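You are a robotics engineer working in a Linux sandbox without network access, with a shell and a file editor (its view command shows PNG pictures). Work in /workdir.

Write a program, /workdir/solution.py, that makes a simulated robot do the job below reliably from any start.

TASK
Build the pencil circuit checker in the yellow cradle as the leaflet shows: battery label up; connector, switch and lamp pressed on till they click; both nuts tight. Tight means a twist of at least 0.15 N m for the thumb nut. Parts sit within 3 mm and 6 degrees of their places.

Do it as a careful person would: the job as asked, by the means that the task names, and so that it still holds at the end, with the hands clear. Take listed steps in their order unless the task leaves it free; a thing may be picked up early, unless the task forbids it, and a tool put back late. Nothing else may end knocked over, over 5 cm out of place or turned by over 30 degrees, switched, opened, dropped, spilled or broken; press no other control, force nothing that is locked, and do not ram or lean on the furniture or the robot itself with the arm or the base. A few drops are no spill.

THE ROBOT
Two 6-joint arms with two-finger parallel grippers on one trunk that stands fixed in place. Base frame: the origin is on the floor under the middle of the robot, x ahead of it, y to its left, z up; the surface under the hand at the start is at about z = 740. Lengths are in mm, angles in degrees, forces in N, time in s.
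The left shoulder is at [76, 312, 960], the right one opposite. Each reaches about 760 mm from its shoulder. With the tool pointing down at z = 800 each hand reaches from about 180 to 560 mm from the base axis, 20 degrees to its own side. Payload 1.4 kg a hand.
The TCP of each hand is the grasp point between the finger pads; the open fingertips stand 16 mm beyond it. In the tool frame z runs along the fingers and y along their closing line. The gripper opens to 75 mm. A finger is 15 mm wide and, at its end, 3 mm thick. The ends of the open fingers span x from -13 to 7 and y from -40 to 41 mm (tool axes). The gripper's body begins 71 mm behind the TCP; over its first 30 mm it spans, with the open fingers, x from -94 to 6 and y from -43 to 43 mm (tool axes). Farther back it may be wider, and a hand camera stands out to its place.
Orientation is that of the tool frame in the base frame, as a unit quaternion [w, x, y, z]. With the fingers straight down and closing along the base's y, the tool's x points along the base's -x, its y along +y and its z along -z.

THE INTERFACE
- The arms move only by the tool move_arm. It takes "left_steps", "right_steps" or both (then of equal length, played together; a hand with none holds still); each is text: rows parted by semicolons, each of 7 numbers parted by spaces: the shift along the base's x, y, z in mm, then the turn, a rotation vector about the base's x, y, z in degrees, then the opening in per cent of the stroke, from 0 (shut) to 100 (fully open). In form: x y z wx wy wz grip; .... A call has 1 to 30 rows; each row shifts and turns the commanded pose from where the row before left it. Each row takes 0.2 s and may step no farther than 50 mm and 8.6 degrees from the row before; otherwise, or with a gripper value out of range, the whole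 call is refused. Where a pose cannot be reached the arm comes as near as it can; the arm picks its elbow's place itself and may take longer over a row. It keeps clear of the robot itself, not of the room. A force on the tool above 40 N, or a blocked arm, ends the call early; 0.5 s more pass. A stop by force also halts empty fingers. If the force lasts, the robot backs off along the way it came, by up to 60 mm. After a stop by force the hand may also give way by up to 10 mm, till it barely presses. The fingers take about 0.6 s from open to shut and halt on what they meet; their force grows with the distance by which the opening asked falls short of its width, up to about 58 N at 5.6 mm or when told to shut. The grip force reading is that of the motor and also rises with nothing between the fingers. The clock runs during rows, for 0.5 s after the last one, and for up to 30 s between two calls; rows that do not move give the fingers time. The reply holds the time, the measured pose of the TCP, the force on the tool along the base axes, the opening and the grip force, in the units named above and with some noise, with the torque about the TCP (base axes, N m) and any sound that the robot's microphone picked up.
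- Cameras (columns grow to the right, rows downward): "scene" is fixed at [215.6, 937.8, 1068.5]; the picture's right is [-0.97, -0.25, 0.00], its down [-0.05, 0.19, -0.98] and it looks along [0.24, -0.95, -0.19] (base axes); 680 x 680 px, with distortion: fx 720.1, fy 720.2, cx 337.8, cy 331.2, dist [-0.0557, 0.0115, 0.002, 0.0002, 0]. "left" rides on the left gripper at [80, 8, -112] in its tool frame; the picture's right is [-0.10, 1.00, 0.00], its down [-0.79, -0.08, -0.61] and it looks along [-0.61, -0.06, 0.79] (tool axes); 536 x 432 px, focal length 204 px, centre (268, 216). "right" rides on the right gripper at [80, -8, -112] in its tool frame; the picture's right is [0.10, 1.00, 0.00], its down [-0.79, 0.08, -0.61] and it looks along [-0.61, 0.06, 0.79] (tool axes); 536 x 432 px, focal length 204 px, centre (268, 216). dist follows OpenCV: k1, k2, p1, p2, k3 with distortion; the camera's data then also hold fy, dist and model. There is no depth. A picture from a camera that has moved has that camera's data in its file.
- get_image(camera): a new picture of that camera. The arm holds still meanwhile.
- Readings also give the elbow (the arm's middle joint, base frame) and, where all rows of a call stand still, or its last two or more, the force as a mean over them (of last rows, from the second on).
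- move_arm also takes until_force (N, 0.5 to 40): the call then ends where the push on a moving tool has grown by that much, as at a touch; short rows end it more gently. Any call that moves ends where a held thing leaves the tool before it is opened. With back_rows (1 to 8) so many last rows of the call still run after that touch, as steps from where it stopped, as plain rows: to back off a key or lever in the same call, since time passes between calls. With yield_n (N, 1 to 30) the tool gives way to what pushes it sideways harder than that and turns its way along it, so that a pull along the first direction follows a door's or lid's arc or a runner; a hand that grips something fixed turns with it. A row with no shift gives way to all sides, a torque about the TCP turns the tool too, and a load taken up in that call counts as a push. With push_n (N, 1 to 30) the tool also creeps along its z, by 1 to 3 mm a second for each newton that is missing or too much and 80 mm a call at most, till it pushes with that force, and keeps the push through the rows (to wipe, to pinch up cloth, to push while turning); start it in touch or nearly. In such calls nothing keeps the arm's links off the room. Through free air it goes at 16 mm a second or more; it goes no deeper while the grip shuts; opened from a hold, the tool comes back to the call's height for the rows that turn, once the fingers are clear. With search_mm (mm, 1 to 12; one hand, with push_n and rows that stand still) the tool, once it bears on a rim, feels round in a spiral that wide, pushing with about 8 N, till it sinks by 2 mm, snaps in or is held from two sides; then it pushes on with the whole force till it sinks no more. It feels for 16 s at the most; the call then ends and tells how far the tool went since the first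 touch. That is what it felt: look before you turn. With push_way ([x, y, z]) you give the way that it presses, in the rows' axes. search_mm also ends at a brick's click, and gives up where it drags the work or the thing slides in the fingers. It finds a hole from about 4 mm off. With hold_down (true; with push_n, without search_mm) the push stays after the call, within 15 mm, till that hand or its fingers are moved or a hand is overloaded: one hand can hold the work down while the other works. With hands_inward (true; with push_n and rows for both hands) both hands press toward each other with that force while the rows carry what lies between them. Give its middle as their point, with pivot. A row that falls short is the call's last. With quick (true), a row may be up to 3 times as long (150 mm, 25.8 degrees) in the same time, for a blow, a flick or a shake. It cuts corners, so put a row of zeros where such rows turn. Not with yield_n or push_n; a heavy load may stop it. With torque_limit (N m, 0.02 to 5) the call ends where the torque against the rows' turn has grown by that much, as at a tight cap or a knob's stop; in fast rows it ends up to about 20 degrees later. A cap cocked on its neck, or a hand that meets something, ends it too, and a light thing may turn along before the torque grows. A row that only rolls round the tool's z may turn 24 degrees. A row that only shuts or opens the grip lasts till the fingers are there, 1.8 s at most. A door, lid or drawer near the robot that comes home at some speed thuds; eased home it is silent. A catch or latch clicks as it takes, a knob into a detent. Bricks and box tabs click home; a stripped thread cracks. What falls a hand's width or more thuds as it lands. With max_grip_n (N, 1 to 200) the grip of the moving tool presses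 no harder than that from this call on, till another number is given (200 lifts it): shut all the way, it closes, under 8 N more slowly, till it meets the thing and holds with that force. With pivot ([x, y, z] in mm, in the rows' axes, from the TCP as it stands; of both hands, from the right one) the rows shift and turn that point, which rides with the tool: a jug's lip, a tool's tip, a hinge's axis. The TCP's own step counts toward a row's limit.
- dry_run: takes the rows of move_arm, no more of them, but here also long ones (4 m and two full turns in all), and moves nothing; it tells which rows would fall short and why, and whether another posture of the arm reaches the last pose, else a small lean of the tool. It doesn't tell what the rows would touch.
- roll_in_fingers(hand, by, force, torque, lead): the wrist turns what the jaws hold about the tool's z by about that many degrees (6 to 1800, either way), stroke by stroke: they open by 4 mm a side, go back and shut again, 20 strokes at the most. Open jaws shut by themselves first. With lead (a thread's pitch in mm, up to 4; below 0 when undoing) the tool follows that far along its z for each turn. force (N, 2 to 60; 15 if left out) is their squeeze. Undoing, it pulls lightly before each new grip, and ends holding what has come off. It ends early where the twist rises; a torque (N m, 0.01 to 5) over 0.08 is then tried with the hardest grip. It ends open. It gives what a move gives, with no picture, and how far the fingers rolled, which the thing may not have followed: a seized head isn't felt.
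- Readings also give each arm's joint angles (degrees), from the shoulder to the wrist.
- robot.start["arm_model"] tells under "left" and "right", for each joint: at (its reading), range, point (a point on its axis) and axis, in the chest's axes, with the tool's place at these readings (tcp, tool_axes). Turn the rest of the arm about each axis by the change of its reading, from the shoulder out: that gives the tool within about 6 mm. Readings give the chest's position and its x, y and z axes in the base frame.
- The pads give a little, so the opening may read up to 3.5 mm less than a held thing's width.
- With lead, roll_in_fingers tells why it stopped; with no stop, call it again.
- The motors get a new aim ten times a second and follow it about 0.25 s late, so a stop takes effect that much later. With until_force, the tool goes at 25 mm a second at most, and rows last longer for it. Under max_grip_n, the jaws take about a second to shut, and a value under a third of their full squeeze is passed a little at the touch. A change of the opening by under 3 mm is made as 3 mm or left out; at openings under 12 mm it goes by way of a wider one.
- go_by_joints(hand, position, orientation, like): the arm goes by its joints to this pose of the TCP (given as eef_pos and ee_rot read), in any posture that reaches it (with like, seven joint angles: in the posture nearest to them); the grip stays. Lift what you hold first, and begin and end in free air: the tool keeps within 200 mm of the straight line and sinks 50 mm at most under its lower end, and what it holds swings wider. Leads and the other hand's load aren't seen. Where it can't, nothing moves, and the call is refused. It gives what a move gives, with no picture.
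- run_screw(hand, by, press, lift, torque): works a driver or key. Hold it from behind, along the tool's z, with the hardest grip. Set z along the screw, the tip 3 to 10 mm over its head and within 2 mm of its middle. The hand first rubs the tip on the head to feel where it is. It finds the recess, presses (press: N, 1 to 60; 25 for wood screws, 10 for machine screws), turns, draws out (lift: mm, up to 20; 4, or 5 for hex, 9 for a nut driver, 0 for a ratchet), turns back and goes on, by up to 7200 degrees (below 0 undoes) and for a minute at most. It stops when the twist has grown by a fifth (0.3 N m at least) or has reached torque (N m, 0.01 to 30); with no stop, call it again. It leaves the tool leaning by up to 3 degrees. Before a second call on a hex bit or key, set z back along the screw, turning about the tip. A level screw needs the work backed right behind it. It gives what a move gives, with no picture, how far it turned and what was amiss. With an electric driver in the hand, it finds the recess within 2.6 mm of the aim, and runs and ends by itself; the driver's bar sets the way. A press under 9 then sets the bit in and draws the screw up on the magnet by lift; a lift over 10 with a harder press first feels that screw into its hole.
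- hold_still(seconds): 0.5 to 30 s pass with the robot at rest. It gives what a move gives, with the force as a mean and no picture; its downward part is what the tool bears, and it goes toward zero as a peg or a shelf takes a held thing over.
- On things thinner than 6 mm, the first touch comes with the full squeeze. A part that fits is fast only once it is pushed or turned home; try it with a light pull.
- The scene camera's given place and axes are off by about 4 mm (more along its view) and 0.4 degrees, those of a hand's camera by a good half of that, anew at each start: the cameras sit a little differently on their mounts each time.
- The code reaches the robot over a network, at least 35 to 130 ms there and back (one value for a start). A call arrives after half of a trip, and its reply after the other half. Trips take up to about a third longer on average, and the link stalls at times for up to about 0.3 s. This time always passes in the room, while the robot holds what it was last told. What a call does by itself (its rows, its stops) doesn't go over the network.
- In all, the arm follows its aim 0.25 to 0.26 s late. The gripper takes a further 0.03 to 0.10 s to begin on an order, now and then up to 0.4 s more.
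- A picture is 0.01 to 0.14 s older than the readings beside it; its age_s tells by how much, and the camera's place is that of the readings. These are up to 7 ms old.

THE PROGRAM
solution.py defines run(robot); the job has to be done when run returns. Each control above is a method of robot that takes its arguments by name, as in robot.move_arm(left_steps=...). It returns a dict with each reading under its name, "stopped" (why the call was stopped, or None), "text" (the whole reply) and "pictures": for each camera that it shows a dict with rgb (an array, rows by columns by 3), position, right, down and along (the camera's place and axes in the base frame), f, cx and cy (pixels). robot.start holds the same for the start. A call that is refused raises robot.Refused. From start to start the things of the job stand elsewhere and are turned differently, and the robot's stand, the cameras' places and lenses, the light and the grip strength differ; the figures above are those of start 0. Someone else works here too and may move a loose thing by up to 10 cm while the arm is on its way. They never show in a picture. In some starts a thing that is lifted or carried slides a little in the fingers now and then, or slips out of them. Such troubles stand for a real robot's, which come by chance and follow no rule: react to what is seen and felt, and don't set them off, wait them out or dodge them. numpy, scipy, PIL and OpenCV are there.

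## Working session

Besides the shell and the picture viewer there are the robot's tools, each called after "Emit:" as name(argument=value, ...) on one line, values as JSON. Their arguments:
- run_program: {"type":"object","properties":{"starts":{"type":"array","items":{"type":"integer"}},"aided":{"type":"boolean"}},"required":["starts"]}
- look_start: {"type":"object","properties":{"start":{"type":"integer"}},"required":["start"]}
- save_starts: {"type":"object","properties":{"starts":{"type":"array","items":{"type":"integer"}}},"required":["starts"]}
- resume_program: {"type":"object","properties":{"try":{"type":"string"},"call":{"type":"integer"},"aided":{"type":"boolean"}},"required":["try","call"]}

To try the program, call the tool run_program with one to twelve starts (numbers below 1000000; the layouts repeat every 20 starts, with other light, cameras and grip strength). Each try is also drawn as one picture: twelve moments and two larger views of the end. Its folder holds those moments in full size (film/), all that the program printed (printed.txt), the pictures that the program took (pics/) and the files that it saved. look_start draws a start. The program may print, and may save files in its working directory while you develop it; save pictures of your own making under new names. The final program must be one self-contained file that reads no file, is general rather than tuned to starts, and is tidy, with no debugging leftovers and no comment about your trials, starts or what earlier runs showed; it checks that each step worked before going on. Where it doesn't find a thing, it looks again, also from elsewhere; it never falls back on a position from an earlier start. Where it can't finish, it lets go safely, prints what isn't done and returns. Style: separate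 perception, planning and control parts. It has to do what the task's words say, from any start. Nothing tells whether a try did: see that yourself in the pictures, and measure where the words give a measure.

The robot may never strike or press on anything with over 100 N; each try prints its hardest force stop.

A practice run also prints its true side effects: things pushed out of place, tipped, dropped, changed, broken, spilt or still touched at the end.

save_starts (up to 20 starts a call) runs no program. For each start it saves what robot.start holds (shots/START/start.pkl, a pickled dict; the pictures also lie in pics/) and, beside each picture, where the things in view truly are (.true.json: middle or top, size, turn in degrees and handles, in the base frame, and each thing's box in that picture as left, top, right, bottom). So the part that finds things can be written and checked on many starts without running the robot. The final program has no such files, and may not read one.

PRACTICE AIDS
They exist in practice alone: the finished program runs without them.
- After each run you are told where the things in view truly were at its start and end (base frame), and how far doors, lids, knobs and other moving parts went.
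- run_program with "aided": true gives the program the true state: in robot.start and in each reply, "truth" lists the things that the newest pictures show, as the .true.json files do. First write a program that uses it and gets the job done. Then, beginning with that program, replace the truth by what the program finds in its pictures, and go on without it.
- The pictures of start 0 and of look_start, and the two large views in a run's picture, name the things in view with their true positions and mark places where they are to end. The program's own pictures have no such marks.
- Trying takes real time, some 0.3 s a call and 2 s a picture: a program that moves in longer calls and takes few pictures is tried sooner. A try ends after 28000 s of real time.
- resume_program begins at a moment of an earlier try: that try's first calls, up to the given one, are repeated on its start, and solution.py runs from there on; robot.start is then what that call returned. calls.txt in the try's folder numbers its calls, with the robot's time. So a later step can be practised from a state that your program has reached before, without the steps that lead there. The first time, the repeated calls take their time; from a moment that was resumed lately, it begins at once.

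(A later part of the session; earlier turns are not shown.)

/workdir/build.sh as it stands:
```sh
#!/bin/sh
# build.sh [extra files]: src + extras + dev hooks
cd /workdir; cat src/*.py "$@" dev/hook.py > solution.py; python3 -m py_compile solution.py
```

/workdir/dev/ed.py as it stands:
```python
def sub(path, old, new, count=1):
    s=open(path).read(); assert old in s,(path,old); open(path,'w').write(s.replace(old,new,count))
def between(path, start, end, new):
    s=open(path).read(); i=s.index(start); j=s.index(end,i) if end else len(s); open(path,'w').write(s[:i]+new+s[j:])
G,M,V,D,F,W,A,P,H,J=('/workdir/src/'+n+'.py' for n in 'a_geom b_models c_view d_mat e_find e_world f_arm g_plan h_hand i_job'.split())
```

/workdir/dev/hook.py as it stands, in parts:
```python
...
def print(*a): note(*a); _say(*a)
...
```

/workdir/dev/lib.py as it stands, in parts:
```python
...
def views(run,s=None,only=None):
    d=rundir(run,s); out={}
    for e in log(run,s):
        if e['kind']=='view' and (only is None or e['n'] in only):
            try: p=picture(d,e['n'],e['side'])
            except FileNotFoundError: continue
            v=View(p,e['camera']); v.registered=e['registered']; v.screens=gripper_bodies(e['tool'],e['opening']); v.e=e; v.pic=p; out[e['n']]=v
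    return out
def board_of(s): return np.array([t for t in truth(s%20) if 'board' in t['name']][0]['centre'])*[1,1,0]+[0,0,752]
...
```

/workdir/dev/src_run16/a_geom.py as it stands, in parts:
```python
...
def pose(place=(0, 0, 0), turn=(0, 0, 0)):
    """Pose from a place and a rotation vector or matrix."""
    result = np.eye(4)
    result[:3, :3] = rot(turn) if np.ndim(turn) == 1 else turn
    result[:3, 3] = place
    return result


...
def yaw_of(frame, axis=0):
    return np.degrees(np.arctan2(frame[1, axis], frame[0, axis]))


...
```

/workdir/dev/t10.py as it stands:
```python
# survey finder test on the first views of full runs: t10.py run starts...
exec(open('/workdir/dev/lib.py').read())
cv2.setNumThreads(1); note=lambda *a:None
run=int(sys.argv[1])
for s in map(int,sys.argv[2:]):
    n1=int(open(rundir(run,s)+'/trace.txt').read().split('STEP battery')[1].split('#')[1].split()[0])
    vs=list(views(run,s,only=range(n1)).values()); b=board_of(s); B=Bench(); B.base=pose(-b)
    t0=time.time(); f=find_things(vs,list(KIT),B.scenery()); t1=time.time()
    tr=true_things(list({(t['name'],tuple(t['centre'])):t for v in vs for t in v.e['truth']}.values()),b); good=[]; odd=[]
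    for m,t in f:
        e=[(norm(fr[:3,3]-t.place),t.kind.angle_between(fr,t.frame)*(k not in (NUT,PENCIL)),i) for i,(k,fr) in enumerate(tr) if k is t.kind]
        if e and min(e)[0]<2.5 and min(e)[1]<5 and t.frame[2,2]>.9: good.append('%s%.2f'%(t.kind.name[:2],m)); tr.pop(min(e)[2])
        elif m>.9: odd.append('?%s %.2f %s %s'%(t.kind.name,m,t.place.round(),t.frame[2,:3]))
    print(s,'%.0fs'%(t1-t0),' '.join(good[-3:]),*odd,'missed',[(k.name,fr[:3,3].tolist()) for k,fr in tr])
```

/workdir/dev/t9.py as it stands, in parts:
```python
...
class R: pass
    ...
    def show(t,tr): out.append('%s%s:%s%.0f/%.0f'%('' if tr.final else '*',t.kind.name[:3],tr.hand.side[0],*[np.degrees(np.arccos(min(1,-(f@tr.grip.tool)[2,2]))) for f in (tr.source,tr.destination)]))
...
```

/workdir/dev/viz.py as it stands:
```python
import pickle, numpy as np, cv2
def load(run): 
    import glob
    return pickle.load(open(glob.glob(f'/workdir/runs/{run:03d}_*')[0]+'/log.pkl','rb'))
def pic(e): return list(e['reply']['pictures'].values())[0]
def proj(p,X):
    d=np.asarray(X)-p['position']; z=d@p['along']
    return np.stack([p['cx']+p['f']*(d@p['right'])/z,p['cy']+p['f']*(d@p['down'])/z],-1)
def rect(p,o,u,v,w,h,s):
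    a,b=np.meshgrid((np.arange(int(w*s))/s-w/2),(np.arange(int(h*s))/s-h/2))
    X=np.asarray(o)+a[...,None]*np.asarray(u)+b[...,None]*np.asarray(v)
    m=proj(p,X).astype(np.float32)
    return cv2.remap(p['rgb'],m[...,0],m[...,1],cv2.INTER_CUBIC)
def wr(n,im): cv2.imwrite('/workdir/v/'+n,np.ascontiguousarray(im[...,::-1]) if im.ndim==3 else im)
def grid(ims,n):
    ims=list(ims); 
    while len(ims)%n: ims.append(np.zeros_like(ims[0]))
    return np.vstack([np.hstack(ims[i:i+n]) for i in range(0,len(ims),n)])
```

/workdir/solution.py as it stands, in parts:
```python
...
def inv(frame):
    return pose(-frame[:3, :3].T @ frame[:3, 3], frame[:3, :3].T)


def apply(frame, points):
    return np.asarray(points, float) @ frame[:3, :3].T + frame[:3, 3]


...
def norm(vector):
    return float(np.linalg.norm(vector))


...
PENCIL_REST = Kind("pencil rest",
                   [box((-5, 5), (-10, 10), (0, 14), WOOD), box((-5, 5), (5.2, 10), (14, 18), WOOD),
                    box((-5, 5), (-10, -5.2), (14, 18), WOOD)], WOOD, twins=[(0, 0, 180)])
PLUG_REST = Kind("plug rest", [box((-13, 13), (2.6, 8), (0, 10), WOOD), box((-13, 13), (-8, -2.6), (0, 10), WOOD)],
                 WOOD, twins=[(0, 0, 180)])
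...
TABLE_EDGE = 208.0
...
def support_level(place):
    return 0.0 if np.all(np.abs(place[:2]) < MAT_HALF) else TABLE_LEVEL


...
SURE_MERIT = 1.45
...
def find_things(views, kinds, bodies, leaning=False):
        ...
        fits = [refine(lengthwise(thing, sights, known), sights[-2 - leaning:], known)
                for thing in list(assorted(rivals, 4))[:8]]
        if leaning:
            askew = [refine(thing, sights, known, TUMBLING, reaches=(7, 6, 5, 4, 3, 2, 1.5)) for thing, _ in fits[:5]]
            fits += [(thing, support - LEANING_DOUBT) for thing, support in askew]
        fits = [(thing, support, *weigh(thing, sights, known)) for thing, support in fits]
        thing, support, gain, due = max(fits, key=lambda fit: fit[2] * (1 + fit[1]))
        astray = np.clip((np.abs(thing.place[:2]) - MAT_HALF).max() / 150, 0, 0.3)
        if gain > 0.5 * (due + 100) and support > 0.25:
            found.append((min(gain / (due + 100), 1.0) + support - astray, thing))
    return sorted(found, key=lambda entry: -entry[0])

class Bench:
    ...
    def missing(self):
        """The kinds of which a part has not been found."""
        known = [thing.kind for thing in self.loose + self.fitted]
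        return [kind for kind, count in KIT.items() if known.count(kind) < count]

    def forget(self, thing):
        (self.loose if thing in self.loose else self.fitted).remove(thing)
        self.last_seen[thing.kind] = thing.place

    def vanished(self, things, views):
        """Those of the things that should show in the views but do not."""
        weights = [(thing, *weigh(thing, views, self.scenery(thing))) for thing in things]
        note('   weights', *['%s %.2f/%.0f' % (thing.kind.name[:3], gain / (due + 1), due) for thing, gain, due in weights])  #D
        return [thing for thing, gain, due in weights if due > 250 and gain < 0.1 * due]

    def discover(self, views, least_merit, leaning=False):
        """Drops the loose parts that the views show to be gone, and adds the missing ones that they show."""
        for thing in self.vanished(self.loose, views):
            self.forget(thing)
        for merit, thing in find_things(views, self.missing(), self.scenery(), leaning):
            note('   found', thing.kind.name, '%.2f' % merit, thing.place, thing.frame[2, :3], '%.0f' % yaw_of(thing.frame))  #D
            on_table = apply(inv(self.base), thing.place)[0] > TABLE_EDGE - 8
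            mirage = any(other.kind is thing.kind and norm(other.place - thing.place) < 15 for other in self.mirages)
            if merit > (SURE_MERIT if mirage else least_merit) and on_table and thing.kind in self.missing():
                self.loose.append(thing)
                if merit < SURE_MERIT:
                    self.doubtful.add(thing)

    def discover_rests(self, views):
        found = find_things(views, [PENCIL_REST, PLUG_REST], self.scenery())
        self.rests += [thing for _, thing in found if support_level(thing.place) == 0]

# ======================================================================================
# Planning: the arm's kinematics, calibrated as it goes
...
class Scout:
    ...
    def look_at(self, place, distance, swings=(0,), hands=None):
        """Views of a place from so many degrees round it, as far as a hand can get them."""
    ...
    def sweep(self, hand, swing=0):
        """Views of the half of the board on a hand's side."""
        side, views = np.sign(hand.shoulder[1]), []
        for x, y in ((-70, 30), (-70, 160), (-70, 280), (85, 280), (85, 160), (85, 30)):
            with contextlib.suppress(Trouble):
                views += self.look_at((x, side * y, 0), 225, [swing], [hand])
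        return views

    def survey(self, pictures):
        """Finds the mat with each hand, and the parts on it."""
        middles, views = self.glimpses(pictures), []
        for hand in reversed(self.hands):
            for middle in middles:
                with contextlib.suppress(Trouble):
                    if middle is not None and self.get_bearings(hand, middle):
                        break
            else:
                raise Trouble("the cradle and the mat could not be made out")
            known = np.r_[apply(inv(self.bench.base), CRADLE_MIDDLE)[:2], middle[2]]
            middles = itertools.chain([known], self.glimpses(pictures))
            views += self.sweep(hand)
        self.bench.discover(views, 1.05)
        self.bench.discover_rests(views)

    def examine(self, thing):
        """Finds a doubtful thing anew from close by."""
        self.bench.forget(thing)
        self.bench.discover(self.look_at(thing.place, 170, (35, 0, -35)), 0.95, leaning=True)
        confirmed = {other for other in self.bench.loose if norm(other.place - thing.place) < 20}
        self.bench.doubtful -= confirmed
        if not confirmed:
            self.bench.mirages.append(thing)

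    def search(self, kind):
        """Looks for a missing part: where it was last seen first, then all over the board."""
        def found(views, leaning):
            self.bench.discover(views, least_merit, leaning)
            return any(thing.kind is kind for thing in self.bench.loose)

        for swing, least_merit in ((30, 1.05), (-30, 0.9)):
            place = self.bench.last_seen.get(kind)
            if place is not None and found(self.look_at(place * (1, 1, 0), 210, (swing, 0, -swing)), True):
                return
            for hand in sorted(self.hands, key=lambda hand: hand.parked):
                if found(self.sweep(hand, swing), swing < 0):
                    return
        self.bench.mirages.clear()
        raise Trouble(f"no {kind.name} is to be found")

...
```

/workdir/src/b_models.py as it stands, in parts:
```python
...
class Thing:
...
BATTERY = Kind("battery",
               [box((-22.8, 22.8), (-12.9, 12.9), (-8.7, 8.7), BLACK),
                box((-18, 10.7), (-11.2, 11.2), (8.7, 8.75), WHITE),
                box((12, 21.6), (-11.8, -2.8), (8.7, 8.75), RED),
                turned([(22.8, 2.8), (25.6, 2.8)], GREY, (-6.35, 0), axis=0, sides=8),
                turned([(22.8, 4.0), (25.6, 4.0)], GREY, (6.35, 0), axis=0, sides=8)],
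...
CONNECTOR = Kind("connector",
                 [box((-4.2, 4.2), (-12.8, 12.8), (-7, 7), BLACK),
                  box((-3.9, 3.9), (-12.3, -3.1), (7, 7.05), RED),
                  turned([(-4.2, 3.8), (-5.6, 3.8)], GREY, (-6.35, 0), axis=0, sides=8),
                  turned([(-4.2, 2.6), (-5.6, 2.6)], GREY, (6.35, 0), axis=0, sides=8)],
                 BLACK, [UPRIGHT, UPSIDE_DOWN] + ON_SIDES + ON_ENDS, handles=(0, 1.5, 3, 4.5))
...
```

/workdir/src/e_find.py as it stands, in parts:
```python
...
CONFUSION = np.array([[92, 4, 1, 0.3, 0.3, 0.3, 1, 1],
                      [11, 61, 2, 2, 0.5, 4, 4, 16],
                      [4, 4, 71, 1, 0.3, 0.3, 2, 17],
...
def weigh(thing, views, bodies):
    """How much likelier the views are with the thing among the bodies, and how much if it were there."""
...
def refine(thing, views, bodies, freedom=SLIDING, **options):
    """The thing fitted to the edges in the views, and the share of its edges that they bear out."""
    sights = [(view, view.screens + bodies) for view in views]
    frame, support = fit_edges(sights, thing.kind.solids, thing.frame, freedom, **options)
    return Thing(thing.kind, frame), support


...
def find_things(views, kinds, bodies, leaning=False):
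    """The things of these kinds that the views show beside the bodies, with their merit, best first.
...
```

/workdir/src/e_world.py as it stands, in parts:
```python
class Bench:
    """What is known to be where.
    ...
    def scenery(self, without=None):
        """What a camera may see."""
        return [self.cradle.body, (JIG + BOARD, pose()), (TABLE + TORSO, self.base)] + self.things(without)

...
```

```bash
cd /workdir && cat > /tmp/t.py <<'EOF'
exec(open('dev/lib.py').read())
note=print
vs=list(views(17,100,only=(110,112,114)).values()); B=Bench(); B.base=pose(-board_of(0))
for bx in (-3.0,-0.5):
  B.fitted=[Thing(BATTERY,pose((bx,-.3,13.7)))]
  t0=time.time()
  for m,t in find_things(vs,[CONNECTOR],B.scenery(),True): print(bx,'%.2f'%m,t.place,t.frame[2,:3],yaw_of(t.frame),time.time()-t0)
  t,sup=refine(Thing(CONNECTOR,pose((27,0,13.7))),vs,B.scenery()); print(t.place,sup,weigh(t,vs,B.scenery()),weigh(B.fitted[0],vs,B.scenery(B.fitted[0])))
EOF
export OMP_NUM_THREADS=1; python3 /tmp/t.py; (python3 dev/t10.py 16 100 101 102 103 107 109 & python3 dev/t10.py 16 110 112 115 116 117 119; wait) | cut -c1-260
```

```text
-3.0 1.16 [ -84.38 -323.42    7.86] [ 0.13 -0.17 -0.98] 37.29295798874516 1.8291699886322021
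-3.0 1.02 [26.79 -0.59 13.87] [ 0.04 -0.05  1.  ] -1.0441877110476385 1.8294377326965332
[26.68 -0.41 13.7 ] 0.5660241471104578 (np.float32(1157.9604), np.float64(2034.262999265194)) (np.float32(10787.104), np.float64(17579.661155704976))
-0.5 1.16 [ -84.38 -323.42    7.86] [ 0.13 -0.17 -0.98] 37.29295798874516 0.7806200981140137
[26.68 -0.4  13.7 ] 0.5644962821165779 (np.float32(907.2324), np.float64(1529.5409964623452)) (np.float32(9972.869), np.float64(17810.028020781516))
110 18s sw1.43 co1.35 cl1.26 ?switch 0.99 [-53. 175.   8.] [0. 1. 0.] missed []
112 19s ba1.54 co1.35 sw1.26 ?battery 1.30 [-149. -289.   13.] [ 0. -1.  0.] ?lamp 1.28 [ 146. -243.   14.] [0. 0. 1.] ?connector 1.12 [  57. -250.    4.] [-1.  0.  0.] missed [('lamp', [146.0, -243.0, 14.0])]
115 19s ba1.56 th1.53 co1.37 ?switch 1.21 [   4. -357.   -4.] [0. 1. 0.] missed [('clamp bar', [-106.0, -99.0, 4.5])]
116 15s ba1.40 cl1.26 co1.20 missed []
117 14s cl1.43 ba1.30 co1.13 missed []
119 17s ba1.55 sw1.54 co1.35 ?connector 1.14 [  55. -252.    4.] [-1.  0.  0.] missed []
100 19s ba1.50 sw1.47 co1.35 ?battery 1.07 [-223. -108.    1.] [0. 1. 0.] ?pencil 1.02 [-16. 392.  -8.] [0. 0. 1.] ?connector 0.96 [  52. -249.    7.] [0. 0. 1.] missed []
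101 14s co1.36 cl1.27 sw1.15 missed []
102 20s pe1.54 ba1.50 co1.35 ?connector 1.06 [  54. -250.    6.] [1. 0. 0.] missed []
103 21s cl1.59 la1.51 co1.38 ?switch 1.32 [ 169. -258.   -2.] [-1.  0.  0.] ?battery 1.29 [-228.  -66.   -3.] [ 0.  0. -1.] ?switch 1.03 [ 46. 175.   8.] [0. 1. 0.] ?switch 1.01 [-54. 125.   8.] [0. 1. 0.] ?switch 0.94 [ 45. 125.   8.] [0. 1. 0.] missed []
107 16s ba1.56 cl1.35 co1.34 ?connector 1.16 [  55. -250.    4.] [-1.  0.  0.] missed []
109 15s sw1.49 ba1.47 co1.16 ?clamp bar 1.46 [-168.   39.   -5.] [0. 1. 0.] ?connector 1.20 [  57. -250.    4.] [-1.  0.  0.] ?pencil 1.03 [-48. 387.  -8.] [0. 0. 1.] missed []
```

```bash
cd /workdir && sed -i 's/\[11, 61, 2, 2, 0.5, 4, 4, 16\]/[12, 63, 2, 2, 0.5, 3.5, 1, 16]/' src/e_find.py; export OMP_NUM_THREADS=1; python3 /tmp/t.py | sed -n '2,3p'; sed 's/list(KIT)/list(KIT)+[PLUG_REST,PENCIL_REST]/; s/elif m>.9:/elif t.kind in (PLUG_REST,PENCIL_REST): odd.append("R%s%.1f@%d,%d"%(t.kind.name[1],m,*t.place[:2]))\n        elif m>.9:/' dev/t10.py > dev/t11.py; (python3 dev/t10.py 16 109 117 107 119 103 > /tmp/a.txt & python3 dev/t11.py 16 109 117 107 119 103 > /tmp/b.txt; wait); cut -c1-330 /tmp/a.txt /tmp/b.txt
```

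```text
-3.0 0.93 [27.13 -0.44 12.  ] [0. 0. 1.] 6.38773532598907 1.6657791137695312
[26.68 -0.41 13.7 ] 0.5660241471104578 (np.float32(963.2129), np.float64(2100.0918476998804)) (np.float32(9816.805), np.float64(17942.886623855353))
109 15s sw1.49 ba1.47 co1.15 ?clamp bar 1.46 [-168.   39.   -5.] [0. 1. 0.] ?pencil 1.03 [-48. 387.  -8.] [0. 0. 1.] missed []
117 13s cl1.43 ba1.30 co1.11 missed []
107 16s ba1.56 cl1.35 co1.34 missed []
119 17s ba1.55 sw1.54 co1.34 missed []
103 20s cl1.59 la1.51 co1.38 ?battery 1.29 [-228.  -66.   -3.] [ 0.  0. -1.] ?switch 1.26 [ 169. -258.   -2.] [-1.  0.  0.] missed []
109 18s ba1.47 sw1.42 co1.15 Re1.5@45,175 Rl1.5@55,-248 Re1.5@-54,125 Rl1.5@-44,-250 Re1.5@-54,175 ?clamp bar 1.46 [-168.   39.   -5.] [0. 1. 0.] Re1.4@45,125 ?pencil 1.03 [-48. 387.  -8.] [0. 0. 1.] missed []
117 17s cl1.43 ba1.30 co1.11 Rl1.6@-44,-250 Rl1.6@55,-250 Re1.4@-54,175 Re1.4@45,124 Re1.4@-54,125 Re1.3@45,174 missed []
107 19s ba1.56 cl1.35 co1.34 Re1.7@-54,175 Rl1.7@55,-249 Rl1.6@-44,-250 Re1.6@45,175 Re1.6@-54,125 Re1.5@45,125 missed []
119 21s ba1.55 sw1.54 co1.34 Rl1.6@-44,-250 Rl1.6@55,-249 Re1.5@45,175 Re1.5@-54,174 Re1.5@45,125 Re1.4@-53,124 missed []
103 23s cl1.59 la1.51 co1.38 Re1.7@-54,175 Re1.6@45,174 Re1.6@44,125 Rl1.5@-44,-250 Rl1.4@55,-249 Re1.4@-53,125 ?battery 1.29 [-228.  -66.   -3.] [ 0.  0. -1.] ?switch 1.26 [ 169. -258.   -2.] [-1.  0.  0.] missed []
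```

```bash
cd /workdir && sed -i 's/\[12, 63, 2, 2, 0.5, 3.5, 1, 16\]/[11, 62, 2, 2, 0.5, 4, 3, 16]/' src/e_find.py; export OMP_NUM_THREADS=1; python3 /tmp/t.py | sed -n '2,3p'; sed -i 's/odd.append("R%s%.1f@%d,%d"%(t.kind.name\[1\],m,\*t.place\[:2\]))/odd.append("R")/' dev/t11.py; (python3 dev/t11.py 16 100 101 102 110 112 115 > /tmp/a.txt & python3 dev/t11.py 16 109 117 107 119 103 116 > /tmp/b.txt; wait); cut -c1-330 /tmp/a.txt /tmp/b.txt
```

```text
-3.0 0.99 [27.13 -0.44 12.  ] [0. 0. 1.] 6.38773532598907 1.8994791507720947
[26.68 -0.41 13.7 ] 0.5660241471104578 (np.float32(1122.303), np.float64(2055.1768643784517)) (np.float32(10624.211), np.float64(17692.49626782369))
100 25s ba1.50 sw1.47 co1.35 R R R R R ?battery 1.07 [-223. -108.    1.] [0. 1. 0.] ?pencil 1.02 [-16. 392.  -8.] [0. 0. 1.] missed []
101 19s co1.35 cl1.27 sw1.15 R R R R R R R missed []
102 25s pe1.54 ba1.50 co1.35 R R R R R R missed []
110 22s sw1.43 co1.34 cl1.26 R R R R R R missed []
112 25s ba1.54 co1.35 sw1.26 R R R R R R ?battery 1.30 [-149. -289.   13.] [ 0. -1.  0.] ?lamp 1.28 [ 146. -243.   14.] [0. 0. 1.] missed [('lamp', [146.0, -243.0, 14.0])]
115 24s ba1.56 th1.53 co1.36 R R R R R R ?switch 1.21 [   4. -357.   -4.] [0. 1. 0.] missed [('clamp bar', [-106.0, -99.0, 4.5])]
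109 21s ba1.46 sw1.43 co1.16 R R R R R ?clamp bar 1.46 [-168.   39.   -5.] [0. 1. 0.] R ?pencil 1.03 [-48. 387.  -8.] [0. 0. 1.] missed []
117 20s cl1.43 ba1.30 co1.12 R R R R R R missed []
107 21s ba1.56 cl1.35 co1.34 R R R R R R missed []
119 23s ba1.55 sw1.54 co1.34 R R R R R R missed []
103 26s cl1.59 la1.51 co1.37 R R R R R R ?switch 1.32 [ 169. -258.   -2.] [-1.  0.  0.] ?battery 1.29 [-228.  -66.   -3.] [ 0.  0. -1.] missed []
116 21s ba1.40 cl1.26 co1.20 R R R R R R missed []
```

```bash
cd /workdir && cat > /tmp/e.py <<'EOF'
exec(open('dev/ed.py').read())
between(W,'    def discover(self, views',None,'''    def discover(self, views, least_merit, leaning=False):
        """Drops the loose parts that the views show to be gone, and adds the missing ones that they show."""
        for thing in self.vanished(self.loose, views):
            self.forget(thing)
        rests = [] if self.rests else [PENCIL_REST, PLUG_REST]
        for merit, thing in find_things(views, self.missing() + rests, self.scenery(), leaning):
            thing.kind in rests or note('   found', thing.kind.name, '%.2f' % merit, thing.place, thing.frame[2, :3], '%.0f' % yaw_of(thing.frame))  #D
            mirage = any(other.kind is thing.kind and norm(other.place - thing.place) < 15 for other in self.mirages)
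            if merit < (SURE_MERIT if mirage else least_merit) or apply(inv(self.base), thing.place)[0] < TABLE_EDGE - 8:
                continue
            if thing.kind in rests and support_level(thing.place) == 0:
                self.rests.append(thing)
            if thing.kind in self.missing():
                self.loose.append(thing)
                if merit < SURE_MERIT:
                    self.doubtful.add(thing)

''')
sub(J,'        self.bench.discover_rests(views)\n','')
sub(F,'if gain > 0.5 * (due + 100) and support > 0.25:','if gain > (0.4 if leaning else 0.5) * (due + 100) and support > 0.25:')
sub(J,'(35, 0, -35)), 0.95, leaning=True)','(35, 0, -35)), 0.9, leaning=True)')
between(J,'        def found(views, leaning):','        self.bench.mirages.clear()','''        def found(views, leaning):
            self.bench.discover(views, 0.9 if leaning else 1.05, leaning)
            return any(thing.kind is kind for thing in self.bench.loose)

        for swing in (30, -30):
            place = self.bench.last_seen.get(kind)
            if place is not None and found(self.look_at(place * (1, 1, 0), 210, (swing, 0, -swing)), True):
                return
            for hand in sorted(self.hands, key=lambda hand: hand.parked):
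                if found(self.sweep(hand, swing), swing < 0):
                    return
''')
EOF
python3 /tmp/e.py; ./build.sh; grep -c truth solution.py
```

```text
4
```

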